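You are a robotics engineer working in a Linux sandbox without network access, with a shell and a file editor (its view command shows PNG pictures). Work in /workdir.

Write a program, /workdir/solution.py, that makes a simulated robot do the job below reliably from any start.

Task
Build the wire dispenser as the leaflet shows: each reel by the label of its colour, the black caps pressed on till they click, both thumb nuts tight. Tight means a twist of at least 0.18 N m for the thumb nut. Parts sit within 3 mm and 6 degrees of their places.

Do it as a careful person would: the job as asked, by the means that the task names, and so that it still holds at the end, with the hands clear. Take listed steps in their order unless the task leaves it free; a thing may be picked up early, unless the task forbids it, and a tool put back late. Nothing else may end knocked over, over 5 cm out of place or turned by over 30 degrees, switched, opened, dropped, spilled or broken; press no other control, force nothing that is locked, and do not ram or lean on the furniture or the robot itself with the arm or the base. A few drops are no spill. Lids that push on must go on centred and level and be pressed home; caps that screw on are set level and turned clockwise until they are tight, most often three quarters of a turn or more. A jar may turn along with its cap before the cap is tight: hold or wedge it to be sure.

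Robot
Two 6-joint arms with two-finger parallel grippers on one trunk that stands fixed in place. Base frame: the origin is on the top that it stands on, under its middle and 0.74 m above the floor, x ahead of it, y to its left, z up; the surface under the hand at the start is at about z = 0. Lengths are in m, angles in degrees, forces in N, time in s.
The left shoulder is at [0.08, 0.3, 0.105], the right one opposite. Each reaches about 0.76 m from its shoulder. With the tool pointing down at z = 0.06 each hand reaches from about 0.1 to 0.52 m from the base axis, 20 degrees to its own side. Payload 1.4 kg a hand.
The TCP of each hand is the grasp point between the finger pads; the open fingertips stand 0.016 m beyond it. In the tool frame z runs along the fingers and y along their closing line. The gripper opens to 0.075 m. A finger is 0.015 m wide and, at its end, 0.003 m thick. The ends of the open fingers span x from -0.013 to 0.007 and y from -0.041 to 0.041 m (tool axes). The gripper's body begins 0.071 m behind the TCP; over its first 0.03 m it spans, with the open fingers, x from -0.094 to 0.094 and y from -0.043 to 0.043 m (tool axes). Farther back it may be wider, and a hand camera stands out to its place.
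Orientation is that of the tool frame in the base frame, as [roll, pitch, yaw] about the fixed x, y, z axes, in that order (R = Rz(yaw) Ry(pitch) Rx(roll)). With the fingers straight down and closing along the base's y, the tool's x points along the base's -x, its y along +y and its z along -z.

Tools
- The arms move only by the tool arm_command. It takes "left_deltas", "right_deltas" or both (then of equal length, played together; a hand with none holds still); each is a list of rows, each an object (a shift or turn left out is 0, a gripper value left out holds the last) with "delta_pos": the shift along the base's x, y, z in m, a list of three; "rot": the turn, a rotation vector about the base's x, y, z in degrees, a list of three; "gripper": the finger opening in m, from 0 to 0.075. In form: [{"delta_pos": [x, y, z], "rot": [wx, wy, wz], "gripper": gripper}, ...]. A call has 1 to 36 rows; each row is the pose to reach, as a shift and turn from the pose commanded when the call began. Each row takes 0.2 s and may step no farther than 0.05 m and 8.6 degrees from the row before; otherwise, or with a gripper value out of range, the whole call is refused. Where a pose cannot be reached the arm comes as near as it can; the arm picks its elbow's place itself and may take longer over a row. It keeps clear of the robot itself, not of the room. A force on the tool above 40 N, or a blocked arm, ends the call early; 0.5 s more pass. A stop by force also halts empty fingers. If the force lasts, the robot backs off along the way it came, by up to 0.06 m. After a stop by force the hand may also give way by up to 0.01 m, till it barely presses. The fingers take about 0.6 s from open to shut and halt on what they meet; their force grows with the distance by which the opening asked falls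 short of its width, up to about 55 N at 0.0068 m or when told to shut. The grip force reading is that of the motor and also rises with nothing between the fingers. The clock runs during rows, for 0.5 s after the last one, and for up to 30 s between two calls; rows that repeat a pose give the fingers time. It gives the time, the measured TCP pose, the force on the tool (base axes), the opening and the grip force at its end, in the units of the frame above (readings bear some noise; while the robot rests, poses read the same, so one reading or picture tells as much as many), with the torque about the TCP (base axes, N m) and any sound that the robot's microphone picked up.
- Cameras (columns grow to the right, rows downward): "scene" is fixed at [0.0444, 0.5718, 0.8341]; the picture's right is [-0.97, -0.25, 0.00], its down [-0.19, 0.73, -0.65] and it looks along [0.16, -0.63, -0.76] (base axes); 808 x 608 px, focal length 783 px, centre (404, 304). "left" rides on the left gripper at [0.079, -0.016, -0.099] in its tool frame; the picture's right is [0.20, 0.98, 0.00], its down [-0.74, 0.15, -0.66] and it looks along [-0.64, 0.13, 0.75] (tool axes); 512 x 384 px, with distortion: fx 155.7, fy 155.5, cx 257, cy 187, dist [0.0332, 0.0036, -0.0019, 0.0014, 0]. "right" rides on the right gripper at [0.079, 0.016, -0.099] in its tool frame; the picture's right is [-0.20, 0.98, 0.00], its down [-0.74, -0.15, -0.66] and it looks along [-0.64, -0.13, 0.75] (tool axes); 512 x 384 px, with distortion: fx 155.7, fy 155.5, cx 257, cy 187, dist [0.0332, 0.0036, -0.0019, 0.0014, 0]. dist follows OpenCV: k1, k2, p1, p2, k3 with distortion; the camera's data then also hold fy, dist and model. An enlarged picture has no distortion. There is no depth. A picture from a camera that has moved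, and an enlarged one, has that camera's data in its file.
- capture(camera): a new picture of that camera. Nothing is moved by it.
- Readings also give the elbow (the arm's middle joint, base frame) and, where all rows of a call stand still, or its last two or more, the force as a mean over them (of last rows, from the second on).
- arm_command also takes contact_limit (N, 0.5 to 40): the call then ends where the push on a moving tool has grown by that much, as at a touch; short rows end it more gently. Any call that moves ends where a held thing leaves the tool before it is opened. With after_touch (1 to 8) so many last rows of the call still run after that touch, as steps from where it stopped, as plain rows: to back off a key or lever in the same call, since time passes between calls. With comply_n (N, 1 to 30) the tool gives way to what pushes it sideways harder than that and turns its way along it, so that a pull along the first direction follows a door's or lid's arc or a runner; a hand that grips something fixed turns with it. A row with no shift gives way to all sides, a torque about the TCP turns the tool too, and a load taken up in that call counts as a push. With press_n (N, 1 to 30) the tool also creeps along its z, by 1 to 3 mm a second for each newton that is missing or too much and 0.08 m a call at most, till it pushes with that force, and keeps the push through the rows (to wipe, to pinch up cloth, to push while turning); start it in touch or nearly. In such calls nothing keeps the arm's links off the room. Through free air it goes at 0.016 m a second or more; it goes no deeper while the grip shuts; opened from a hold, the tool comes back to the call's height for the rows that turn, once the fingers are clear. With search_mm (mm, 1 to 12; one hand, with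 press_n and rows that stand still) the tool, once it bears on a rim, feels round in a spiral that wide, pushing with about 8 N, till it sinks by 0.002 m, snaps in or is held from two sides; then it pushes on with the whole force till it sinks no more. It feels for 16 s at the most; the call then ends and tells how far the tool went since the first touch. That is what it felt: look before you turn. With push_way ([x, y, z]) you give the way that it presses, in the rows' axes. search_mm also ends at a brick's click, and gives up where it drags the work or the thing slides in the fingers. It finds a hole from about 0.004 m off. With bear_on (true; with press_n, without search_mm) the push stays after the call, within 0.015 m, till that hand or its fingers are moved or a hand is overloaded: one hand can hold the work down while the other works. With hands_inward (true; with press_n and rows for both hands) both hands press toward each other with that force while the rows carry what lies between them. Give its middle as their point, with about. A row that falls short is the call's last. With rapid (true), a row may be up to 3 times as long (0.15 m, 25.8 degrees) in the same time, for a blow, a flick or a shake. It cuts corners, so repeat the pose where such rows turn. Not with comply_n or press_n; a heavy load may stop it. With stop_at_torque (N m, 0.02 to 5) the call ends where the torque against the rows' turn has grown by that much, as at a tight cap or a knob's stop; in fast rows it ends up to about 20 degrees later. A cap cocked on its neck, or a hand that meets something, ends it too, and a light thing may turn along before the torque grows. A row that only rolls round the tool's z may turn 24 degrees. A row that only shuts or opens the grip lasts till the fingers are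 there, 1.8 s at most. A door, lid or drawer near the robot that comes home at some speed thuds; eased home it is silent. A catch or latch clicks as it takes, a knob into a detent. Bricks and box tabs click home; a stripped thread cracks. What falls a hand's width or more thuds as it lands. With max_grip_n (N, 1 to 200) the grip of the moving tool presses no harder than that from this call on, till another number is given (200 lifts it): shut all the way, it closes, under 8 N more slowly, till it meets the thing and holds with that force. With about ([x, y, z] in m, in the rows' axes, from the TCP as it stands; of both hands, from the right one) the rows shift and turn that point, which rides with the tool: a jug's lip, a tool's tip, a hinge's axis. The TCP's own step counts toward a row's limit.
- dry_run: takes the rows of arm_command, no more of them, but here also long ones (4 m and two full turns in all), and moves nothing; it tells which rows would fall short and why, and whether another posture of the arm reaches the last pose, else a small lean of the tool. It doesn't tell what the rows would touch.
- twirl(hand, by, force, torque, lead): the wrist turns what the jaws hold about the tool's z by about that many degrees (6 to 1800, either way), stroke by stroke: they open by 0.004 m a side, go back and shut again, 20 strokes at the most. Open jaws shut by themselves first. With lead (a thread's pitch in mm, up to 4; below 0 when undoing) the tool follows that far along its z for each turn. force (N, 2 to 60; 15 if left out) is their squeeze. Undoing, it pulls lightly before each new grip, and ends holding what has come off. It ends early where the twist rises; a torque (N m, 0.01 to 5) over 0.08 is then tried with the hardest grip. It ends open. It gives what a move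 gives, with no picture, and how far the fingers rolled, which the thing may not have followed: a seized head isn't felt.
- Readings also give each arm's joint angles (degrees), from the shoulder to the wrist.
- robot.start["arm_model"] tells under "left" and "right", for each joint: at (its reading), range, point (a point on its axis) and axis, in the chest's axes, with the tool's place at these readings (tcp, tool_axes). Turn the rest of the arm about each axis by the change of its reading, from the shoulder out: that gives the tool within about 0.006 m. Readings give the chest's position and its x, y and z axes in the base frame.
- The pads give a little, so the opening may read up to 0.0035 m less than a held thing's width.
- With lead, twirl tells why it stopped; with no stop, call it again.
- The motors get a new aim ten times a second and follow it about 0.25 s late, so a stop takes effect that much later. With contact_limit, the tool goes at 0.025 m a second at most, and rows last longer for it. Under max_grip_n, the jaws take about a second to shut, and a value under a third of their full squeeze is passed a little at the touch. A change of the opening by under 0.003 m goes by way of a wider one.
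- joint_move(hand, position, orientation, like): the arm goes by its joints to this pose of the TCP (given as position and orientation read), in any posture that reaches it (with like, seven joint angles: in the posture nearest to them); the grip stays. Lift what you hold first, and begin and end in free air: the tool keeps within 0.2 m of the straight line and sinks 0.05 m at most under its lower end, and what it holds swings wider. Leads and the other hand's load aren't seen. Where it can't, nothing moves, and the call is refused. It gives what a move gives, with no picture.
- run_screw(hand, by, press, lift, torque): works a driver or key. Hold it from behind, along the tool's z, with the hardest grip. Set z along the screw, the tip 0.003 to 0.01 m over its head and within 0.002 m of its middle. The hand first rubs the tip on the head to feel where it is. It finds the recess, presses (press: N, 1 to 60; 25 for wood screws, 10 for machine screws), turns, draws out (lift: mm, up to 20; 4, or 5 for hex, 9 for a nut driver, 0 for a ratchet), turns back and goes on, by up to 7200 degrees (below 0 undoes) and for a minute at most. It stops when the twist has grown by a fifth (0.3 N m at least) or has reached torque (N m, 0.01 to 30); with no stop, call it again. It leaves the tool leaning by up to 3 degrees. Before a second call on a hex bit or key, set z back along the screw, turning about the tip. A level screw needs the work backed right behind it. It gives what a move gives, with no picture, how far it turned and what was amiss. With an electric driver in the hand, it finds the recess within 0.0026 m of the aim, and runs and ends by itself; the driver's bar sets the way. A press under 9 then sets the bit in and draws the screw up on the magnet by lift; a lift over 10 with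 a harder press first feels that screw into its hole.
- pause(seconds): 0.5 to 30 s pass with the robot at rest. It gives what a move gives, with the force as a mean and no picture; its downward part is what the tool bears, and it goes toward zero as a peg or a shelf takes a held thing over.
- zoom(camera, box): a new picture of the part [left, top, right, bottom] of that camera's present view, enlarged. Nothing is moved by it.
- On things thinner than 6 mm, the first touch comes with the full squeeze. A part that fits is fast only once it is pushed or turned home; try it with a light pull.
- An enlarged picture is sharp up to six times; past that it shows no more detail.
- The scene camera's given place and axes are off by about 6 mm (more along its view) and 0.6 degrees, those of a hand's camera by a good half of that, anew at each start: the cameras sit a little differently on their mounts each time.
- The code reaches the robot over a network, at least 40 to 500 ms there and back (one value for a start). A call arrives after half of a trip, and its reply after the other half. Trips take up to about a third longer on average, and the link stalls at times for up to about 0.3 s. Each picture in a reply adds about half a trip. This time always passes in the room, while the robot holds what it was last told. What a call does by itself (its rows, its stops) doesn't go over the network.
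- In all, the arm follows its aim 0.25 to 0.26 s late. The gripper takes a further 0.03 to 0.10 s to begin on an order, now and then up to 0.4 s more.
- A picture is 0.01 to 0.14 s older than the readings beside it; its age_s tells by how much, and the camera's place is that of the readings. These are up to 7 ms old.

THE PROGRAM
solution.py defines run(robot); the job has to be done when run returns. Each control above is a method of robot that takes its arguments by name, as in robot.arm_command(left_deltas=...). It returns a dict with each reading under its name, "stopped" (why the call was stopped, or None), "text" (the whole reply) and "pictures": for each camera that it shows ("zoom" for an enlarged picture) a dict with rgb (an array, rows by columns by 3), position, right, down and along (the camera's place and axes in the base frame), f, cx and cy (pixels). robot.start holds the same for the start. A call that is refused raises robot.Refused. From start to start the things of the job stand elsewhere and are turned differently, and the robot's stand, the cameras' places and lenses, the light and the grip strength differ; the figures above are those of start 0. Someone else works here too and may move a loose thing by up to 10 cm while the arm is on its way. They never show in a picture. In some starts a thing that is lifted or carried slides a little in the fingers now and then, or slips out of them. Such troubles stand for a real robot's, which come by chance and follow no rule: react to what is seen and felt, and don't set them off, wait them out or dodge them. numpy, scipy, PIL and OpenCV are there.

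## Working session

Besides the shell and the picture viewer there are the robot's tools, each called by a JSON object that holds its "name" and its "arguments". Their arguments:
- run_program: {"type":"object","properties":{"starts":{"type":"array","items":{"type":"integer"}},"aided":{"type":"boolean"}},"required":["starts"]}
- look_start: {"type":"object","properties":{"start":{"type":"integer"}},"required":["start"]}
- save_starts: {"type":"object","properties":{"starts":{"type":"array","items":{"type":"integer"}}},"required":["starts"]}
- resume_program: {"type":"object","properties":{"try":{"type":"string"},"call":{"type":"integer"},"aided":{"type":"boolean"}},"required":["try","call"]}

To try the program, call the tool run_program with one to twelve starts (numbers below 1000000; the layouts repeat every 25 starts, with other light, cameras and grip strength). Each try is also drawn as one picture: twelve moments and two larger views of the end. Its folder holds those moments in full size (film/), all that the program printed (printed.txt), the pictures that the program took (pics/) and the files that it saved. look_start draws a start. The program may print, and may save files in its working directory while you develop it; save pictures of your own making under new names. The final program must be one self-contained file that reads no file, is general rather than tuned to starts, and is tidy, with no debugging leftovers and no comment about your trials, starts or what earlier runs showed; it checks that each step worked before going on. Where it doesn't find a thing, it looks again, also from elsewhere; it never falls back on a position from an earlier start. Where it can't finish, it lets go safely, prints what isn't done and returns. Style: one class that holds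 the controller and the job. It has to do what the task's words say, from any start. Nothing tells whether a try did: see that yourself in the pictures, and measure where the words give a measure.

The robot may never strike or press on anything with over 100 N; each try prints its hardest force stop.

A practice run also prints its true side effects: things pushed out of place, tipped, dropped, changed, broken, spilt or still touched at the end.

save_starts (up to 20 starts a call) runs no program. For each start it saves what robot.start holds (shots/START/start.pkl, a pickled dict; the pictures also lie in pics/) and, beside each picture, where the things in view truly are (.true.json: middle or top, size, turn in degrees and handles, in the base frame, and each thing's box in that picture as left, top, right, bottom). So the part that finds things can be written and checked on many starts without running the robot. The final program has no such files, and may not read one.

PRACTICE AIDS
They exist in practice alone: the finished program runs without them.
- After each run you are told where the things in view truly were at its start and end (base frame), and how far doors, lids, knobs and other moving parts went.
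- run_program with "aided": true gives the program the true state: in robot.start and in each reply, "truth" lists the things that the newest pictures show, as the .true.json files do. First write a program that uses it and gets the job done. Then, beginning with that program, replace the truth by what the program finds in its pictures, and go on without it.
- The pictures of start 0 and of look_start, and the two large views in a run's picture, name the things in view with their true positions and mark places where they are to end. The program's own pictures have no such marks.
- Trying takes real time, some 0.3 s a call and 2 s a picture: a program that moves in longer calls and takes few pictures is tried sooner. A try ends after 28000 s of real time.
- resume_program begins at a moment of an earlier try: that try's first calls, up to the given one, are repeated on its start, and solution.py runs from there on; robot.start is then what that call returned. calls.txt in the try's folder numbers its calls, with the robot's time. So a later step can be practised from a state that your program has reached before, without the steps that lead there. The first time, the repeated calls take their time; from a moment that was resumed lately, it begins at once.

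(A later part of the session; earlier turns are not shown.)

{"name": "run_program", "arguments": {"starts": [90005,90009,700025,110,300,90007,103,117]}}

```text
start 90005: the program ran to its end; ended at 2360 s after 1533 calls; force stops 0; side effects: none; picture: runs/028_start90005/film.png
truly, at the start (base frame, m): felt washer middle [0.228, 0.034, 0.004], turned -153.0 degrees; blue wire reel middle [0.412, 0.037, 0.015], turned 72.0 degrees; nylon roller middle [0.306, -0.531, 0.007], turned 41.0 degrees; felt washer middle [0.241, -0.038, 0.004], turned 96.0 degrees; green wire reel middle [0.538, 0.127, 0.015], turned -156.0 degrees; nylon roller middle [0.183, -0.323, 0.007], turned -82.0 degrees; felt washer middle [0.206, -0.215, 0.004], turned 144.0 degrees; red wire reel middle [0.146, 0.033, 0.015], turned 38.0 degrees; nylon roller middle [0.192, -0.382, 0.007], turned -116.0 degrees; roller guard middle [0.463, -0.444, 0.015], turned -99.0 degrees; spindle cap middle [0.225, -0.317, 0.008], turned 96.0 degrees; spindle cap middle [0.25, -0.363, 0.008], turned 122.0 degrees; spindle cap middle [0.351, -0.367, 0.008], turned -90.0 degrees; thumb nut middle [0.311, -0.451, 0.007], turned 10.0 degrees; thumb nut middle [0.404, -0.53, 0.007], turned 98.0 degrees; yellow jig peg middle [0.405, 0.291, 0.027], turned 90.0 degrees
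truly, at the end (base frame, m): felt washer middle [0.424, -0.265, 0.022], turned 133.0 degrees; blue wire reel middle [0.423, -0.095, 0.041], turned 72.0 degrees; felt washer middle [0.424, -0.18, 0.022], turned 74.0 degrees; green wire reel middle [0.424, -0.18, 0.041], turned 116.0 degrees; nylon roller middle [0.312, -0.151, 0.025], turned 55.0 degrees; red wire reel middle [0.424, -0.265, 0.041], turned -35.0 degrees; nylon roller middle [0.311, -0.209, 0.025], turned 2.0 degrees; roller guard middle [0.324, -0.18, 0.036], turned 90.0 degrees; spindle cap middle [0.423, -0.18, 0.065], turned 137.0 degrees; spindle cap middle [0.423, -0.265, 0.065], turned -151.0 degrees; spindle cap middle [0.423, -0.095, 0.065], turned -31.0 degrees; thumb nut middle [0.323, -0.118, 0.046], turned 142.0 degrees; thumb nut middle [0.323, -0.242, 0.046], turned -154.0 degrees; teal t-shirt middle [0.212, -0.839, 0.022]
 0.0242
[1499]     settle [-3.1 -0.7  1.6]
[1500]     settle [ 0.3  0.3 -0.2]
[1502]   stroke 101 [-0.5 -0.7  3.4] [0.01, 0.13, 0.09] [3.1, -1.5, 2.3] 0.0239
[1505]     settle [-2.7 -1.6  2.2]
[1506]     settle [-0.1  0.  -0.5]
[1508]   stroke 102 [-0.8 -0.8  2.9] [0.04, 0.0, 0.07] [2.5, -0.5, 1.8] 0.0239
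[1511]     settle [-2.9 -0.8  1.8]
[1512]     settle [-0.3  0.1 -0.1]
[1514]   stroke 102 [-0.7 -0.6  2.5] [0.03, 0.02, 0.08] [1.5, -1.9, 1.5] 0.0237
[1517]     settle [-2.9 -1.1  1.1]
[1518]     settle [ 0.1 -0.1  0.2]
  #1520 t=2336.2 arm_command: stopped in row 8 (right hand): | stopped in row 8 (right hand): the torque grew by the amount asked; the commanded pose is now the measured one
[1520]   stroke -120 [-0.5 -2.4  4.7] [-0.05, 0.12, -0.18] [2.8, 1.8, 3.0] 0.0238
[1523]     settle [-3.  -1.1  1.9]
[1524]     settle [ 0.8  0.3 -0.5]
  #1526 t=2347.4 arm_command: stopped in row 3 (right hand): | stopped in row 3 (right hand): the torque grew by the amount asked; the commanded pose is now the measured one
[1526]   stroke -86 [-0.4 -2.9  3.5] [0.0, -0.05, -0.36] [2.3, 2.9, 2.6] 0.0237
[1530] sight right 157 53 [0.34 0.25 0.48 3.74 6.28 1.72] [-1.5  0.7  0.1] [0.01 0.07 0.02]
[1531] seated thumb nut 0.98 [ 0.6 -0.2 -1. ] [ 0.2  0.3 -0. ]
The wire dispenser is built.
cpu 412
................................................................................................................................................................................................................................................................................................................................................................................................................................................................................................................................................................................................................................................................................................................................................................................................................................................................................................................................................................................................................................................................................................................................................................................................................................................

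start 90009: the program ran to its end; ended at 2217 s after 1228 calls; force stops 0; side effects: none; picture: runs/028_start90009/film.png
truly, at the start (base frame, m): felt washer middle [0.466, 0.1, 0.004], turned -96.0 degrees; blue wire reel middle [0.361, 0.189, 0.015], turned 45.0 degrees; nylon roller middle [0.374, -0.531, 0.007], turned 167.0 degrees; felt washer middle [0.171, -0.071, 0.004], turned 22.0 degrees; green wire reel middle [0.424, 0.024, 0.015], turned 148.0 degrees; nylon roller middle [0.193, -0.25, 0.007], turned 44.0 degrees; felt washer middle [0.663, 0.084, 0.004], turned 167.0 degrees; red wire reel middle [0.153, 0.107, 0.015], turned -45.0 degrees; nylon roller middle [0.241, -0.233, 0.007], turned -24.0 degrees; roller guard middle [0.47, -0.427, 0.015], turned -96.0 degrees; spindle cap middle [0.283, -0.354, 0.008], turned 99.0 degrees; spindle cap middle [0.237, -0.343, 0.008], turned 164.0 degrees; spindle cap middle [0.335, -0.347, 0.008], turned 68.0 degrees; thumb nut middle [0.315, -0.474, 0.007], turned 170.0 degrees; thumb nut middle [0.229, -0.503, 0.007], turned -4.0 degrees; yellow jig peg middle [0.405, 0.291, 0.027], turned 90.0 degrees
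truly, at the end (base frame, m): blue wire reel middle [0.424, -0.095, 0.041], turned -41.0 degrees; nylon roller middle [0.334, -0.18, 0.025], turned -115.0 degrees; felt washer middle [0.424, -0.265, 0.022], turned -54.0 degrees; green wire reel middle [0.423, -0.18, 0.041], turned 120.0 degrees; nylon roller middle [0.312, -0.209, 0.025], turned 101.0 degrees; felt washer middle [0.424, -0.179, 0.022], turned 97.0 degrees; red wire reel middle [0.423, -0.264, 0.041], turned -120.0 degrees; nylon roller middle [0.312, -0.151, 0.025], turned 33.0 degrees; roller guard middle [0.323, -0.18, 0.036], turned 90.0 degrees; spindle cap middle [0.423, -0.095, 0.065], turned 159.0 degrees; spindle cap middle [0.423, -0.265, 0.065], turned -148.0 degrees; spindle cap middle [0.423, -0.18, 0.065], turned 140.0 degrees; thumb nut middle [0.323, -0.242, 0.046], turned -81.0 degrees; thumb nut middle [0.323, -0.118, 0.046], turned 147.0 degrees; teal t-shirt middle [0.212, -0.839, 0.022]; peg holder middle [0.355, 0.705, 0.011], turned -90.0 degrees
.3  1.7]
[1194]     settle [0.4 0.2 0.9]
[1196]   stroke 102 [-1.1  2.1  4.4] [-0.03, -0.26, 0.12] [0.6, -1.0, 5.6] 0.024
[1199]     settle [-3.3 -0.4  1.8]
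[1200]     settle [-0.1 -0.1  0. ]
[1202]   stroke 102 [-1.2  2.6  3.3] [0.01, -0.2, 0.08] [1.3, -0.5, 3.2] 0.0242
[1205]     settle [-3.  -0.5  2.2]
[1206]     settle [-0.2  0.7 -0.4]
[1208]   stroke 102 [-0.7  1.   3.3] [-0.02, -0.19, 0.08] [0.4, -1.2, 1.4] 0.0241
[1211]     settle [-2.3 -1.1  1.8]
[1212]     settle [-0.2  1.4 -1.6]
[1213]     settle [ 0.6 -0.2  0.4]
  #1215 t=2192.0 arm_command: stopped in row 8 (right hand): | stopped in row 8 (right hand): the torque grew by the amount asked; the commanded pose is now the measured one
[1215]   stroke -119 [-1.1 -2.3  4.6] [-0.01, 0.02, -0.11] [2.3, 1.7, 3.0] 0.0243
[1218]     settle [-2.6 -1.1  2.2]
[1219]     settle [-0.7  1.1 -1. ]
  #1221 t=2203.4 arm_command: stopped in row 3 (right hand): | stopped in row 3 (right hand): the torque grew by the amount asked; the commanded pose is now the measured one
[1221]   stroke -84 [ 0.  -1.1  2.9] [-0.04, 0.02, -0.29] [1.8, 1.6, 2.4] 0.0244
[1225] sight right 156 53 [0.32 0.24 0.47 3.52 5.96 1.72] [-1.   0.1 -0.3] [0.06 0.07 0.01]
[1226] seated thumb nut 0.99 [ 0.5 -0.1 -1.1] [0.3 0.3 0. ]
The wire dispenser is built.
cpu 241
................................................................................................................................................................................................................................................................................................................................................................................................................................................................................................................................................................................................................................................................................................................................................................................................................................................................................................................................................................................................................................................................................................................................................................................................................................................

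start 700025: the program ran to its end; ended at 1695 s after 871 calls; force stops 0; side effects: none; picture: runs/028_start700025/film.png
truly, at the start (base frame, m): felt washer middle [0.466, 0.155, 0.004], turned -157.0 degrees; blue wire reel middle [0.267, 0.217, 0.015], turned 129.0 degrees; nylon roller middle [0.388, -0.392, 0.007], turned -22.0 degrees; felt washer middle [0.218, -0.037, 0.004], turned 135.0 degrees; green wire reel middle [0.56, 0.213, 0.015], turned 170.0 degrees; nylon roller middle [0.22, -0.183, 0.007], turned 6.0 degrees; felt washer middle [0.112, 0.179, 0.004], turned 54.0 degrees; red wire reel middle [0.132, -0.039, 0.015], turned -136.0 degrees; nylon roller middle [0.478, -0.222, 0.007], turned 95.0 degrees; roller guard middle [0.47, -0.335, 0.015], turned -90.0 degrees; spindle cap middle [0.232, -0.297, 0.008], turned -21.0 degrees; spindle cap middle [0.388, -0.24, 0.008], turned -2.0 degrees; spindle cap middle [0.401, -0.31, 0.008], turned 95.0 degrees; thumb nut middle [0.352, -0.328, 0.007], turned -94.0 degrees; thumb nut middle [0.332, -0.376, 0.007], turned 35.0 degrees; yellow jig peg middle [0.405, 0.391, 0.027], turned 90.0 degrees
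truly, at the end (base frame, m): blue wire reel middle [0.423, 0.005, 0.041], turned 112.0 degrees; nylon roller middle [0.311, -0.051, 0.025], turned 71.0 degrees; green wire reel middle [0.423, -0.08, 0.041], turned 120.0 degrees; felt washer middle [0.423, -0.164, 0.022], turned 18.0 degrees; red wire reel middle [0.423, -0.165, 0.041], turned 153.0 degrees; nylon roller middle [0.311, -0.109, 0.025], turned -164.0 degrees; roller guard middle [0.323, -0.079, 0.036], turned 90.0 degrees; spindle cap middle [0.423, -0.165, 0.065], turned 28.0 degrees; spindle cap middle [0.423, -0.08, 0.065], turned -41.0 degrees; spindle cap middle [0.423, 0.005, 0.065], turned 167.0 degrees; thumb nut middle [0.323, -0.018, 0.046], turned -1.0 degrees; thumb nut middle [0.323, -0.142, 0.046], turned 147.0 degrees; teal t-shirt middle [0.212, -0.739, 0.022]
19, 0.07] [2.8, -0.9, 2.5] 0.0246
[837]     settle [-2.7 -1.1  2.5]
[838]     settle [-0.5 -0.1 -0.2]
[840]   stroke 123 [-1.   0.5  3.5] [0.18, -0.16, 0.03] [1.3, -1.5, 3.7] 0.0249
[843]     settle [-1.6 -0.4  2. ]
[844]     settle [-0.6 -0.9 -0.5]
[846]   stroke 122 [-0.9  0.5  2. ] [-0.07, 0.11, 0.04] [1.3, -1.2, 0.4] 0.025
[849]     settle [-1.9 -1.6  2. ]
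[850]     settle [-0.6  0.1  0.1]
[852]   stroke 123 [-0.7  0.4  2.4] [0.04, 0.13, 0.13] [4.8, 0.5, 1.3] 0.0248
[855]     settle [-2.1 -1.2  1.5]
[856]     settle [-0.1 -0.1 -0.7]
  #858 t=1669.1 arm_command: stopped in row 7 (right hand): | stopped in row 7 (right hand): the torque grew by the amount asked; the commanded pose is now the measured one
[858]   stroke -91 [ 1.1 -2.5  3.8] [0.0, -0.1, -0.12] [-0.9, 0.2, 1.2] 0.0246
[861]     settle [-2.5 -1.1  1.8]
[862]     settle [ 0.  -0.2  0.3]
  #864 t=1680.9 arm_command: stopped in row 4 (right hand): | stopped in row 4 (right hand): the torque grew by the amount asked; the commanded pose is now the measured one
[864]   stroke -71 [ 1.7 -2.6  4.5] [0.02, 0.14, -0.14] [0.7, 1.2, 0.6] 0.024
[868] sight right 181 51 [0.34 0.23 0.42 3.4  5.79 1.49] [-1.1  0.5  0.2] [ 0.05  0.08 -0.01]
[869] seated thumb nut 1.0 [0.7 0.  0. ] [0.  0.4 0. ]
The wire dispenser is built.
cpu 97
................................................................................................................................................................................................................................................................................................................................................................................................................................................................................................................................................................................................................................................................................................................................................................................................................................................................................................................................................................................................................................................................................................................................................................................................................................................

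start 110: the program ran to its end; ended at 1718 s after 972 calls; force stops 0; side effects: none; picture: runs/028_start110/film.png
truly, at the start (base frame, m): felt washer middle [0.177, 0.007, 0.004], turned -91.0 degrees; blue wire reel middle [0.412, 0.19, 0.015], turned -47.0 degrees; nylon roller middle [0.357, -0.324, 0.007], turned 123.0 degrees; felt washer middle [0.472, 0.296, 0.004], turned 23.0 degrees; green wire reel middle [0.589, 0.244, 0.015], turned 174.0 degrees; nylon roller middle [0.257, -0.425, 0.007], turned 36.0 degrees; felt washer middle [0.212, 0.081, 0.004], turned 67.0 degrees; red wire reel middle [0.293, 0.231, 0.015], turned -113.0 degrees; nylon roller middle [0.582, -0.41, 0.007], turned 145.0 degrees; roller guard middle [0.444, -0.343, 0.015], turned -93.0 degrees; spindle cap middle [0.25, -0.243, 0.008], turned 11.0 degrees; spindle cap middle [0.328, -0.258, 0.008], turned -104.0 degrees; spindle cap middle [0.399, -0.228, 0.008], turned 66.0 degrees; thumb nut middle [0.151, -0.399, 0.007], turned -85.0 degrees; thumb nut middle [0.294, -0.322, 0.007], turned 102.0 degrees; yellow jig peg middle [0.405, 0.391, 0.027], turned 90.0 degrees
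truly, at the end (base frame, m): blue wire reel middle [0.423, 0.005, 0.041], turned -126.0 degrees; nylon roller middle [0.334, -0.08, 0.025], turned -162.0 degrees; felt washer middle [0.423, -0.165, 0.022], turned -88.0 degrees; green wire reel middle [0.423, -0.08, 0.041], turned 105.0 degrees; nylon roller middle [0.312, -0.051, 0.025], turned -169.0 degrees; red wire reel middle [0.423, -0.164, 0.041], turned -160.0 degrees; nylon roller middle [0.312, -0.109, 0.025], turned -147.0 degrees; roller guard middle [0.324, -0.079, 0.036], turned 90.0 degrees; spindle cap middle [0.423, -0.08, 0.065], turned 26.0 degrees; spindle cap middle [0.423, 0.005, 0.065], turned -89.0 degrees; spindle cap middle [0.423, -0.165, 0.066], turned 7.0 degrees; thumb nut middle [0.323, -0.018, 0.046], turned 105.0 degrees; thumb nut middle [0.323, -0.142, 0.046], turned -161.0 degrees; teal t-shirt middle [0.212, -0.739, 0.022]; red jig peg middle [0.305, 0.439, 0.027], turned 90.0 degrees; blue jig peg middle [0.305, 0.391, 0.027], turned 90.0 degrees
stroke 123 [-0.2 -0.1  3. ] [0.17, -0.14, 0.06] [2.5, -0.1, 2.8] 0.0242
[939]     settle [-2.2 -2.   0.8]
[940]     settle [0.6 0.3 0.2]
[942]   stroke 123 [-0.5  0.6  3.6] [0.12, -0.21, 0.08] [-1.6, -2.3, 0.1] 0.0242
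[945]     settle [-2.2 -1.5  2. ]
[946]     settle [0.6 0.7 0. ]
[948]   stroke 123 [-0.4  0.   3.6] [0.02, -0.13, 0.03] [1.3, 0.4, 2.4] 0.0242
[951]     settle [-1.1 -0.8  0.9]
[953]   stroke 123 [-0.5  0.3  4.6] [0.01, -0.2, 0.1] [2.6, 0.9, 2.7] 0.0239
[956]     settle [-2.  -2.4  2.4]
[957]     settle [-0.2 -0.  -0.9]
  #959 t=1693.7 arm_command: stopped in row 6 (right hand): | stopped in row 6 (right hand): the torque grew by the amount asked; the commanded pose is now the measured one
[959]   stroke -87 [ 1.3 -2.   3.4] [0.06, 0.06, -0.14] [0.4, 0.3, 0.5] 0.024
[962]     settle [-1.8 -0.9  1. ]
[963]     settle [0.1 0.2 0.5]
  #965 t=1704.3 arm_command: stopped in row 3 (right hand): | stopped in row 3 (right hand): the torque grew by the amount asked; the commanded pose is now the measured one
[965]   stroke -62 [ 1.6 -2.3  4.9] [0.02, 0.02, -0.32] [2.7, 1.0, 3.3] 0.0249
[969] sight right 196 34 [0.4  0.23 0.41 3.32 6.76 1.42] [-1.  -0.2  0.4] [ 0.09  0.09 -0.03]
[970] seated thumb nut 0.99 [0.7 0.2 0.3] [-0.2  0.4  0. ]
The wire dispenser is built.
cpu 178
................................................................................................................................................................................................................................................................................................................................................................................................................................................................................................................................................................................................................................................................................................................................................................................................................................................................................................................................................................................................................................................................................................................................................................................................................................................

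start 300: the program ran to its end; ended at 1546 s after 832 calls; force stops 0; side effects: none; picture: runs/028_start300/film.png
truly, at the start (base frame, m): felt washer middle [0.466, 0.155, 0.004], turned -157.0 degrees; blue wire reel middle [0.267, 0.217, 0.015], turned 129.0 degrees; nylon roller middle [0.388, -0.392, 0.007], turned -22.0 degrees; felt washer middle [0.218, -0.037, 0.004], turned 135.0 degrees; green wire reel middle [0.56, 0.213, 0.015], turned 170.0 degrees; nylon roller middle [0.22, -0.183, 0.007], turned 6.0 degrees; felt washer middle [0.112, 0.179, 0.004], turned 54.0 degrees; red wire reel middle [0.132, -0.039, 0.015], turned -136.0 degrees; nylon roller middle [0.478, -0.222, 0.007], turned 95.0 degrees; roller guard middle [0.47, -0.335, 0.015], turned -90.0 degrees; spindle cap middle [0.232, -0.297, 0.008], turned -21.0 degrees; spindle cap middle [0.388, -0.24, 0.008], turned -2.0 degrees; spindle cap middle [0.401, -0.31, 0.008], turned 95.0 degrees; thumb nut middle [0.352, -0.328, 0.007], turned -94.0 degrees; thumb nut middle [0.332, -0.376, 0.007], turned 35.0 degrees; yellow jig peg middle [0.405, 0.391, 0.027], turned 90.0 degrees
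truly, at the end (base frame, m): blue wire reel middle [0.424, 0.005, 0.041], turned 113.0 degrees; nylon roller middle [0.312, -0.051, 0.025], turned 99.0 degrees; green wire reel middle [0.424, -0.08, 0.041], turned 122.0 degrees; nylon roller middle [0.334, -0.08, 0.025], turned 8.0 degrees; felt washer middle [0.424, -0.164, 0.022], turned -56.0 degrees; red wire reel middle [0.424, -0.165, 0.041], turned 153.0 degrees; nylon roller middle [0.311, -0.109, 0.025], turned -164.0 degrees; roller guard middle [0.324, -0.079, 0.036], turned 90.0 degrees; spindle cap middle [0.423, -0.165, 0.065], turned 75.0 degrees; spindle cap middle [0.423, -0.08, 0.065], turned -26.0 degrees; spindle cap middle [0.423, 0.005, 0.065], turned 167.0 degrees; thumb nut middle [0.323, -0.018, 0.046], turned 19.0 degrees; thumb nut middle [0.323, -0.142, 0.046], turned 150.0 degrees; teal t-shirt middle [0.212, -0.739, 0.022]
0.02] [-2.0, -2.9, 0.8] 0.0239
[798]     settle [-2.6 -1.2  1.9]
[799]     settle [0.3 0.3 0.5]
[801]   stroke 122 [-0.1 -0.5  4. ] [0.23, -0.18, 0.05] [-3.6, -5.5, -1.2] 0.0236
[804]     settle [-2.5 -0.9  1.9]
[805]     settle [-0.  -0.3 -0.1]
[807]   stroke 122 [-0.6 -0.5  3. ] [0.09, -0.19, 0.05] [-2.1, -2.1, 1.0] 0.0242
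[810]     settle [-1.3 -1.5  1.4]
[811]     settle [-0.6 -0.1  0.3]
[813]   stroke 123 [-0.1 -0.9  3.6] [0.1, -0.03, 0.06] [3.9, -1.1, 3.2] 0.0237
[816]     settle [-1.4  0.1  1.3]
[817]     settle [-0.2 -1.   0.5]
  #819 t=1521.3 arm_command: stopped in row 9 (right hand): | stopped in row 9 (right hand): the torque grew by the amount asked; the commanded pose is now the measured one
[819]   stroke -101 [ 1.2 -2.3  3.7] [-0.02, -0.08, -0.18] [0.2, 1.1, 1.2] 0.0242
[822]     settle [-1.9 -0.8  2.2]
[823]     settle [-0.5 -0.7 -1.5]
  #825 t=1532.7 arm_command: stopped in row 3 (right hand): | stopped in row 3 (right hand): the torque grew by the amount asked; the commanded pose is now the measured one
[825]   stroke -67 [ 1.2 -1.3  3. ] [0.03, 0.0, -0.27] [0.8, 1.1, 1.5] 0.0237
[829] sight right 201 55 [0.29 0.21 0.39 2.92 5.13 1.33] [-1.5  0.8  0.3] [0.08 0.01 0.01]
[830] seated thumb nut 0.99 [0.7 0.1 0. ] [0.  0.4 0. ]
The wire dispenser is built.
cpu 94
................................................................................................................................................................................................................................................................................................................................................................................................................................................................................................................................................................................................................................................................................................................................................................................................................................................................................................................................................................................................................................................................................................................................................................................................................................................

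start 90007: the program ran to its end; ended at 1355 s after 776 calls; force stops 0; side effects: none; picture: runs/028_start90007/film.png
truly, at the start (base frame, m): felt washer middle [0.191, -0.225, 0.004], turned 109.0 degrees; blue wire reel middle [0.372, 0.11, 0.015], turned 57.0 degrees; nylon roller middle [0.152, -0.346, 0.007], turned -174.0 degrees; felt washer middle [0.176, -0.107, 0.004], turned 60.0 degrees; nylon roller middle [0.235, -0.52, 0.007], turned -159.0 degrees; felt washer middle [0.418, 0.005, 0.004], turned -138.0 degrees; red wire reel middle [0.23, 0.157, 0.015], turned 32.0 degrees; nylon roller middle [0.372, -0.52, 0.007], turned -55.0 degrees; roller guard middle [0.464, -0.426, 0.015], turned -97.0 degrees; spindle cap middle [0.269, -0.359, 0.008], turned 101.0 degrees; spindle cap middle [0.383, -0.407, 0.008], turned 54.0 degrees; spindle cap middle [0.371, -0.351, 0.008], turned -117.0 degrees; thumb nut middle [0.292, -0.445, 0.007], turned 42.0 degrees; thumb nut middle [0.38, -0.47, 0.007], turned 158.0 degrees; yellow jig peg middle [0.405, 0.291, 0.027], turned 90.0 degrees; red jig peg middle [0.405, 0.339, 0.027], turned 90.0 degrees
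truly, at the end (base frame, m): blue wire reel middle [0.423, -0.095, 0.041], turned 34.0 degrees; nylon roller middle [0.311, -0.209, 0.025], turned -88.0 degrees; green wire reel middle [0.423, -0.18, 0.041], turned -158.0 degrees; nylon roller middle [0.335, -0.18, 0.025], turned -70.0 degrees; felt washer middle [0.422, -0.265, 0.022], turned -129.0 degrees; red wire reel middle [0.423, -0.265, 0.041], turned -32.0 degrees; nylon roller middle [0.311, -0.151, 0.025], turned 84.0 degrees; roller guard middle [0.323, -0.181, 0.036], turned 90.0 degrees; spindle cap middle [0.423, -0.095, 0.065], turned 160.0 degrees; spindle cap middle [0.423, -0.18, 0.065], turned 89.0 degrees; spindle cap middle [0.423, -0.265, 0.065], turned -87.0 degrees; thumb nut middle [0.323, -0.242, 0.046], turned 144.0 degrees; thumb nut middle [0.323, -0.118, 0.046], turned -85.0 degrees; teal t-shirt middle [0.212, -0.839, 0.022]
105 [-1.6  2.1  4. ] [-0.04, -0.18, 0.06] [2.1, 0.0, 1.9] 0.0244
[743]     settle [-3.4 -0.6  1.1]
[744]     settle [ 0.3  0.5 -0.4]
[746]   stroke 106 [-1.7  2.   2.7] [-0.01, 0.02, 0.09] [2.3, 0.5, 2.0] 0.0242
[749]     settle [-2.1 -0.5  1.8]
[750]     settle [-1.4  0.  -0.6]
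[752]   stroke 106 [-1.4  2.2  2.6] [-0.08, -0.22, 0.1] [1.5, -0.6, 2.1] 0.0237
[755]     settle [-2.7 -0.1  1.8]
[756]     settle [ 0.7  0.1 -1. ]
[758]   stroke 106 [-1.5  1.8  2.5] [0.01, 0.08, 0.12] [2.8, 0.5, 1.9] 0.024
[761]     settle [-0.8 -1.5  1.2]
[762]     settle [-0.4  0.4  0.2]
  #764 t=1334.3 arm_command: stopped in row 6 (right hand): | stopped in row 6 (right hand): the torque grew by the amount asked; the commanded pose is now the measured one
[764]   stroke -104 [-0.5 -1.5  4.5] [0.07, 0.1, -0.19] [0.8, 0.6, 0.7] 0.024
[767]     settle [-1.2 -0.7  1.2]
  #769 t=1342.2 arm_command: stopped in row 3 (right hand): | stopped in row 3 (right hand): the torque grew by the amount asked; the commanded pose is now the measured one
[769]   stroke -81 [ 0.3 -3.1  5.2] [0.0, -0.08, -0.42] [2.7, 1.1, 1.9] 0.0245
[773] sight right 162 56 [0.37 0.27 0.5  3.86 6.51 1.74] [-1.3  1.4  0. ] [0.01 0.01 0.21]
[774] seated thumb nut 0.99 [-0.5 -0.   0.4] [-0.  -0.2 -0. ]
The wire dispenser is built.
cpu 66
................................................................................................................................................................................................................................................................................................................................................................................................................................................................................................................................................................................................................................................................................................................................................................................................................................................................................................................................................................................................................................................................................................................................................................................................................................................

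start 103: the program ran to its end; ended at 1331 s after 755 calls; force stops 0; side effects: none; picture: runs/028_start103/film.png
truly, at the start (base frame, m): felt washer middle [0.143, -0.088, 0.004], turned 113.0 degrees; blue wire reel middle [0.285, 0.055, 0.015], turned 6.0 degrees; nylon roller middle [0.324, -0.42, 0.007], turned 177.0 degrees; felt washer middle [0.214, -0.206, 0.004], turned -142.0 degrees; green wire reel middle [0.444, 0.109, 0.015], turned 55.0 degrees; nylon roller middle [0.211, -0.151, 0.007], turned 4.0 degrees; felt washer middle [0.22, 0.126, 0.004], turned -18.0 degrees; red wire reel middle [0.095, 0.116, 0.015], turned -27.0 degrees; nylon roller middle [0.26, -0.048, 0.007], turned 150.0 degrees; roller guard middle [0.505, -0.451, 0.015], turned -62.0 degrees; spindle cap middle [0.211, -0.31, 0.008], turned 153.0 degrees; spindle cap middle [0.275, -0.363, 0.008], turned 135.0 degrees; spindle cap middle [0.411, -0.373, 0.008], turned 30.0 degrees; thumb nut middle [0.266, -0.439, 0.007], turned 156.0 degrees; thumb nut middle [0.29, -0.505, 0.007], turned 50.0 degrees; yellow jig peg middle [0.405, 0.291, 0.027], turned 90.0 degrees
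truly, at the end (base frame, m): blue wire reel middle [0.423, -0.094, 0.041], turned -24.0 degrees; nylon roller middle [0.312, -0.151, 0.025], turned 172.0 degrees; felt washer middle [0.423, -0.265, 0.022], turned 147.0 degrees; green wire reel middle [0.423, -0.18, 0.041], turned 26.0 degrees; nylon roller middle [0.334, -0.18, 0.025], turned -18.0 degrees; felt washer middle [0.423, -0.179, 0.022], turned -85.0 degrees; red wire reel middle [0.423, -0.265, 0.041], turned -124.0 degrees; nylon roller middle [0.312, -0.209, 0.025], turned -154.0 degrees; roller guard middle [0.323, -0.18, 0.036], turned 90.0 degrees; spindle cap middle [0.423, -0.265, 0.065], turned -168.0 degrees; spindle cap middle [0.423, -0.095, 0.065], turned -179.0 degrees; spindle cap middle [0.423, -0.18, 0.065], turned 60.0 degrees; thumb nut middle [0.323, -0.118, 0.046], turned -27.0 degrees; thumb nut middle [0.323, -0.242, 0.046], turned -180.0 degrees; teal t-shirt middle [0.212, -0.839, 0.022]
.01, 0.07] [-2.8, -1.0, 0.3] 0.024
[721]     settle [-1.8 -1.5  1.4]
[722]     settle [ 0.7 -0.   0.8]
[724]   stroke 103 [0.7 2.  4.6] [-0.03, 0.09, 0.06] [-1.6, -2.9, 0.1] 0.0237
[727]     settle [-2.4 -0.5  0. ]
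[728]     settle [ 0.2 -0.6  0.8]
[730]   stroke 103 [0.3 2.8 4.9] [-0.04, 0.14, 0.08] [-2.7, -1.0, 0.0] 0.0239
[733]     settle [-1.9 -1.   0.8]
[734]     settle [-0.2  0.4  0.4]
[736]   stroke 103 [0.8 0.8 4.2] [0.01, -0.1, 0.07] [-2.4, 0.0, 0.4] 0.024
[739]     settle [-2.3 -1.1  0.2]
[740]     settle [1.2 0.6 0.8]
  #742 t=1307.6 arm_command: stopped in row 6 (right hand): | stopped in row 6 (right hand): the torque grew by the amount asked; the commanded pose is now the measured one
[742]   stroke -106 [ 0.6 -1.9  5.4] [-0.03, 0.0, -0.15] [0.5, 1.4, -0.3] 0.0238
[745]     settle [-2.2 -0.3  1.8]
[746]     settle [-0.4 -0.2  0. ]
  #748 t=1318.0 arm_command: stopped in row 3 (right hand): | stopped in row 3 (right hand): the torque grew by the amount asked; the commanded pose is now the measured one
[748]   stroke -82 [ 0.7 -2.8  4.5] [0.01, 0.04, -0.27] [-2.8, 1.4, -0.8] 0.0247
[752] sight right 175 57 [0.3  0.24 0.44 3.14 5.36 1.64] [-1.2 -0.5 -0.3] [-0.02  0.1   0.06]
[753] seated thumb nut 1.0 [ 0.9 -0.1 -0.4] [0.2 0.5 0. ]
The wire dispenser is built.
cpu 58
................................................................................................................................................................................................................................................................................................................................................................................................................................................................................................................................................................................................................................................................................................................................................................................................................................................................................................................................................................................................................................................................................................................................................................................................................................................

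start 117: the program ran to its end; ended at 1576 s after 799 calls; force stops 0; side effects: none; picture: runs/028_start117/film.png
truly, at the start (base frame, m): felt washer middle [0.275, -0.37, 0.004], turned -24.0 degrees; blue wire reel middle [0.211, 0.16, 0.015], turned -72.0 degrees; nylon roller middle [0.47, -0.342, 0.007], turned -13.0 degrees; felt washer middle [0.221, -0.015, 0.004], turned -1.0 degrees; green wire reel middle [0.472, 0.149, 0.015], turned -134.0 degrees; nylon roller middle [0.491, -0.078, 0.007], turned 19.0 degrees; felt washer middle [0.409, 0.041, 0.004], turned -102.0 degrees; red wire reel middle [0.299, 0.133, 0.015], turned -161.0 degrees; nylon roller middle [0.195, -0.404, 0.007], turned 164.0 degrees; roller guard middle [0.461, -0.465, 0.015], turned -87.0 degrees; spindle cap middle [0.288, -0.424, 0.008], turned -161.0 degrees; spindle cap middle [0.36, -0.379, 0.008], turned 68.0 degrees; spindle cap middle [0.406, -0.346, 0.008], turned 131.0 degrees; thumb nut middle [0.354, -0.479, 0.007], turned -132.0 degrees; thumb nut middle [0.217, -0.322, 0.007], turned -114.0 degrees; yellow jig peg middle [0.405, 0.291, 0.027], turned 90.0 degrees
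truly, at the end (base frame, m): blue wire reel middle [0.423, -0.095, 0.041], turned -115.0 degrees; nylon roller middle [0.312, -0.151, 0.025], turned 80.0 degrees; green wire reel middle [0.423, -0.18, 0.041], turned 103.0 degrees; nylon roller middle [0.311, -0.209, 0.025], turned 71.0 degrees; red wire reel middle [0.423, -0.265, 0.041], turned 145.0 degrees; nylon roller middle [0.334, -0.18, 0.025], turned -120.0 degrees; roller guard middle [0.324, -0.179, 0.036], turned 90.0 degrees; spindle cap middle [0.423, -0.18, 0.065], turned -100.0 degrees; spindle cap middle [0.423, -0.095, 0.065], turned 110.0 degrees; spindle cap middle [0.423, -0.265, 0.065], turned 129.0 degrees; thumb nut middle [0.323, -0.118, 0.046], turned -12.0 degrees; thumb nut middle [0.323, -0.242, 0.046], turned -3.0 degrees; teal t-shirt middle [0.212, -0.839, 0.022]
settle [-2.5 -0.2  1.6]
[765]     settle [ 0.2 -0.5 -0.2]
[767]   stroke 104 [-1.5  1.7  3.6] [-0.01, 0.1, 0.06] [2.2, -0.7, 5.3] 0.0242
[770]     settle [-2.3 -1.2  2.8]
[771]     settle [-0.1 -0.2 -0.5]
[773]   stroke 104 [-1.4  1.8  2.5] [0.04, 0.19, 0.12] [-0.4, -0.5, 2.2] 0.0245
[776]     settle [-2.9 -0.8  1.1]
[777]     settle [-0.5 -0.3  0.1]
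[779]   stroke 104 [-1.6  1.   3.1] [-0.07, 0.16, 0.07] [2.0, -1.3, 4.2] 0.0244
[782]     settle [-3.4 -1.   1.2]
[783]     settle [1.4 0.7 0.7]
[784]     settle [ 0.2  0.4 -0.4]
  #786 t=1550.4 arm_command: stopped in row 8 (right hand): | stopped in row 8 (right hand): the torque grew by the amount asked; the commanded pose is now the measured one
[786]   stroke -114 [-0.7 -2.5  4. ] [-0.06, -0.06, -0.11] [0.1, 1.5, 1.2] 0.0244
[789]     settle [-2.2  0.1  1.3]
[790]     settle [-0.4 -0.3  0.1]
  #792 t=1561.8 arm_command: stopped in row 3 (right hand): | stopped in row 3 (right hand): the torque grew by the amount asked; the commanded pose is now the measured one
[792]   stroke -81 [ 0.3 -3.2  4. ] [-0.01, -0.02, -0.3] [2.2, 2.2, 1.6] 0.0244
[796] sight right 156 50 [0.37 0.28 0.5  4.15 6.7  1.86] [-1.3  0.5 -0.4] [-0.    0.06  0.03]
[797] seated thumb nut 1.0 [-0.2 -0.2 -1.4] [ 0.2 -0.1 -0. ]
The wire dispenser is built.
cpu 77
................................................................................................................................................................................................................................................................................................................................................................................................................................................................................................................................................................................................................................................................................................................................................................................................................................................................................................................................................................................................................................................................................................................................................................................................................................................
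```

```bash
cd /workdir; cp -r src dev/src028
for s in 90005 90009 700025 110 300 90007 103 117; do f=runs/028_start$s/printed.txt; echo "== $s lookouts $(grep -c lookout $f) checks $(grep -c 'check ' $f) picks $(grep -c '\] pick' $f) LOST $(grep -c LOST $f) survey $(grep -c survey $f)"; grep -E "^  #" $f | grep -v "torque grew" | sed -E 's/^  #[0-9]+ t=[0-9.]+ //' | cut -c1-110 | sed -E 's/[0-9.]+/N/g' | sort | uniq -c | sort -rn | head -8; done
```

```text
== 90005 lookouts 30 checks 519 picks 29 LOST 0 survey 7
      3 arm_command: None | heard: snap
== 90009 lookouts 21 checks 220 picks 25 LOST 2 survey 7
      3 arm_command: None | heard: snap
      1 arm_command: stopped in row N (right hand): | stopped in row N (right hand): the held thing left the tool; the
      1 arm_command: stopped in row N (right hand) | stopped in row N (right hand): the held thing left the tool; th
      1 arm_command: None | the right tool went since the first touch: [N, N, -N]
      1 arm_command: None | the right tool went since the first touch: [N, -N, -N]
== 700025 lookouts 3 checks 58 picks 20 LOST 0 survey 2
      3 arm_command: None | heard: snap
      1 arm_command: None | the left tool went since the first touch: [-N, -N, -N]
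== 110 lookouts 5 checks 157 picks 22 LOST 0 survey 4
      3 arm_command: None | heard: snap
      1 arm_command: None | the right tool went since the first touch: [N, -N, -N]
      1 arm_command: None | the left tool went since the first touch: [N, -N, -N]
      1 arm_command: None | heard: pop
== 300 lookouts 0 checks 58 picks 18 LOST 0 survey 2
      4 arm_command: None | right hand out of reach, approached as far as the arm can: row N (row N: the arm would mee
      3 arm_command: None | heard: snap
      1 arm_command: None | the left tool went since the first touch: [-N, -N, N]
== 90007 lookouts 0 checks 33 picks 15 LOST 0 survey 1
      3 arm_command: None | heard: snap
== 103 lookouts 0 checks 24 picks 15 LOST 0 survey 1
      3 arm_command: None | heard: snap
== 117 lookouts 0 checks 33 picks 22 LOST 0 survey 1
      3 arm_command: None | heard: snap
      1 arm_command: None | the right tool went since the first touch: [N, -N, -N]
```

View /workdir/runs/028_start90005/film.png

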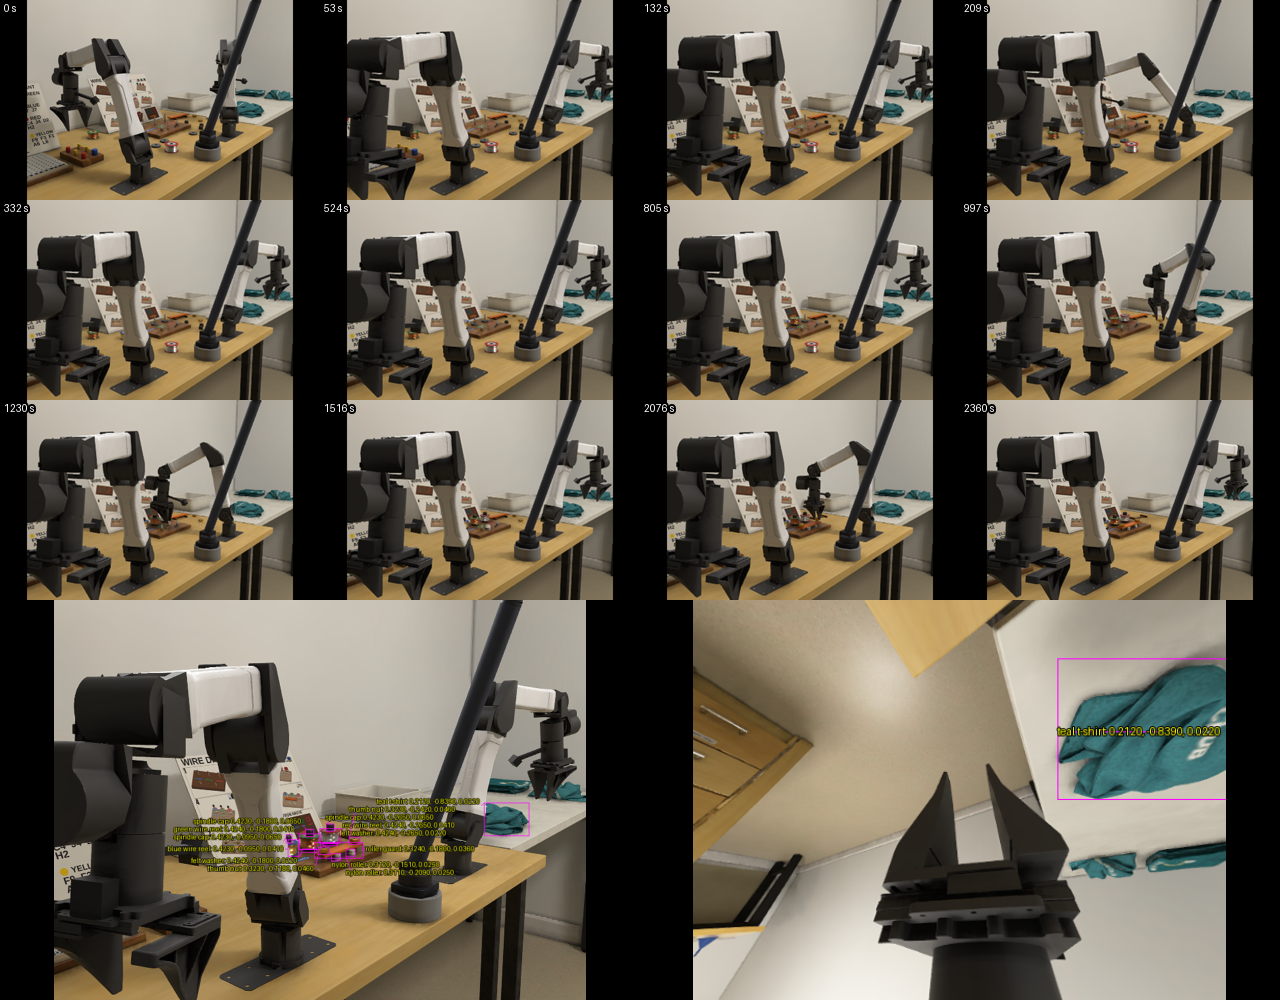

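```bash
cd /workdir; f=runs/028_start110/printed.txt; n=$(grep -n "heard: pop" $f | cut -d: -f1); sed -n "$((n-32)),$((n+22))p" $f | cut -c1-220; grep -n "heard" $f | cut -c1-200; echo; grep -l "heard: pop" runs/*/printed.txt; grep -h -o "heard: [a-z, ]*" runs/*/printed.txt | sort | uniq -c
```

```text
[549] check scene 0.53 w0.50 black cap 0.51 [345.4  -1.5  12.2] [-0.6  0.5 -5.8] up -0.0
[550] check scene 0.73 w0.31 nylon roller 0.38 [ 463.1 -183.4   18. ] [-0.5  7.4 -0. ] up 0.0
[551] check scene 0.72 w0.54 nylon roller 0.65 [287.3 -75.2  26.5] [3.3 0.8 8.5] up 0.0
[552] check scene 0.57 w0.83 nylon roller 0.87 [ 403.8 -167.    20.3] [4.4 6.2 2.3] pitch 90 35.7
[553] check scene 0.56 w0.90 thumb nut 0.91 [407.9  -7.6  19.7] [ 4.4 -3.1  1.7] pitch 90 93.0
[555] check scene 0.52 w0.89 thumb nut 0.93 [413.8   2.2  19. ] [1.  0.2 1. ] inverted -0.0
[559] check scene 0.50 w0.28 black cap 0.33 [ 505.4 -261.2   -1.6] [-6.6 -1.2 -1.6] up -0.0
[560] check scene 0.64 w0.00 nylon roller 0.26 [ 653.1 -256.4    2. ] [-6.4  4.1  2. ] up 0.0
[561] check scene 0.57 w0.28 nylon roller 0.32 [ 502.8 -222.3    0.5] [6.  1.1 0.5] up 0.0
[562] check scene 0.52 w0.22 nylon roller 0.26 [ 505.2 -241.9   -0.6] [-0.7  0.7 -0.6] up 0.0
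[564] check scene 0.61 w0.06 nylon roller 0.27 [ 499.1 -214.2    6.2] [ 1.3 -1.   6.2] up 0.0
[565] check scene 0.54 w0.28 nylon roller 0.3 [ 499.8 -164.5    2.4] [0.  8.5 2.4] up -0.0
[567] check scene 0.62 w0.19 nylon roller 0.21 [506.1 139.3   7.4] [ 1.9 -1.   7.4] up -0.0
[569] check scene 0.51 w0.17 felt washer 0.18 [519.2 388.6   5. ] [2.8 1.1 5. ] up 0.0
[570] check scene 0.57 w0.22 black cap 0.37 [500.9 367.3  -6. ] [-0.2  0.1 -6. ] up -0.0
[571] check scene 0.78 w0.19 nylon roller 0.32 [667.  372.5   5.2] [-1.   0.5  5.2] up -0.0
[572] check scene 0.56 w0.12 nylon roller 0.35 [669.  389.5   4.3] [ 1.  -2.5  4.3] up -0.0
[573] check scene 0.53 w0.08 nylon roller 0.21 [624.2 367.9  -6.3] [ 2.4 -2.8 -6.3] up -0.0
[574] check scene 0.52 w0.00 nylon roller 0.2 [538.7 379.5   1.8] [-1.3  8.6  1.8] up 0.0
[574] survey 
   felt washer:  
   blue reel:  
   green reel:  
   red reel:  
   black cap: 0.70@0.060,0.174 0.62@0.402,-0.323 0.61@0.067,-0.407 0.57@0.501,0.367 0.56@0.175,-0.274 0.55@0.060,0.192 
   nylon roller: 1.00@0.404,-0.167 0.70@0.464,-0.191 0.70@0.284,-0.076 0.70@0.668,0.372 0.64@0.660,-0.260 0.62@0.504,0.140 0.61@0.498,-0.213 0.56@0.668,0.392 
   guard:  
   thumb nut: 1.00@0.278,-0.337 1.00@0.408,-0.008 0.95@0.147,-0.407
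[574] pick nylon roller [ 0.404 -0.167  0.02 ] right 36 24 4.51 direct
[577] loose nylon roller 0.75 [ 398.3 -172.1   17.2] [-5.4 -3.6 -0.8] pitch 90 66.7
[579] loose nylon roller 0.86 [ 395.2 -168.7   20. ] [-3.1  3.4  2.8] pitch 90 -25.4
[580] pick nylon roller [ 0.395 -0.169  0.02 ] left -25 36 3.72 direct
  #581 t=809.4 arm_command: None | heard: pop
[585] loose nylon roller 0.39 [ 416.4 -171.9   21. ] [8.7 0.1 3. ] up -0.0
[586] loose nylon roller 0.29 [ 504.2 -143.3   -0.6] [-0.2 -6.2 -0.6] up 0.0
[586] lookout right [ 0.42 -0.43  0.14]
[591] check right 0.89 w0.94 nylon roller 0.95 [ 573.2 -417.    -1.6] [ 2.2  1.  -1.6] up 0.0
[593] check right 0.57 w0.00 nylon roller 0.24 [ 653.2 -254.9    1.5] [-5.3  3.6  1.5] up 0.0
[594] check right 0.55 w0.12 nylon roller 0.2 [ 507.9 -246.9    2.4] [ 3.1 -6.8  2.4] up -0.0
[594] pick nylon roller [ 0.573 -0.417 -0.002] right 2 24 0.47 direct
[597] loose nylon roller 1.0 [ 572.9 -415.1   -1.3] [ 0.1 -0.2 -1.3] up 0.0
[599] loose nylon roller 0.98 [ 573.1 -416.7   -0.5] [ 0.2 -1.6  0.8] up 0.0
[600]     settle [ 2.4 -0.1  0.6]
[601]     settle [-2.2  0.9 -1.2]
[602]     down [-0.9  0.3 -2.6]
[603] take -13 18 0.0232 [-7.3, 2.2, -1.0]
[606] held 1.0 0 [-3.   0.1 16.2] [-1.1  0.1 -0.5] 0.5
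[608] sight right 219 75 [0.24 0.2  0.41 2.45 3.57 2.05] [-1.3  0.3  0. ] [0.1  0.03 0.06]
[608] line [ -1.1  -0.5 -28.2] [0. 0. 0.] [0.0, -0.1, 1.7]
[609]     settle [-0.2 -0.1 -0.2]
[610] held 0.98 0 [-2.9  0.2 16.1] [ 0.1  0.  -0.1] 0.1
[612] sight right 206 67 [0.26 0.2  0.4  2.41 3.41 2.08] [-1.1 -0.5  0.1] [ 0.11  0.01 -0.07]
[612] line [  0.5  -0.7 -19. ] [0. 0. 0.] [-0.7, 0.5, 1.9]
[613]     settle [-0.9 -0.1 -0.2]
[614]     settle [0.5 0.2 0.3]
236:  #347 t=509.4 arm_command: None | heard: snap
258:  #377 t=549.2 arm_command: None | heard: snap
280:  #406 t=591.2 arm_command: None | heard: snap
417:  #581 t=809.4 arm_command: None | heard: pop

runs/028_start110/printed.txt
      1 heard: pop
    123 heard: snap
      1 heard: snap 
      1 heard: thud
```

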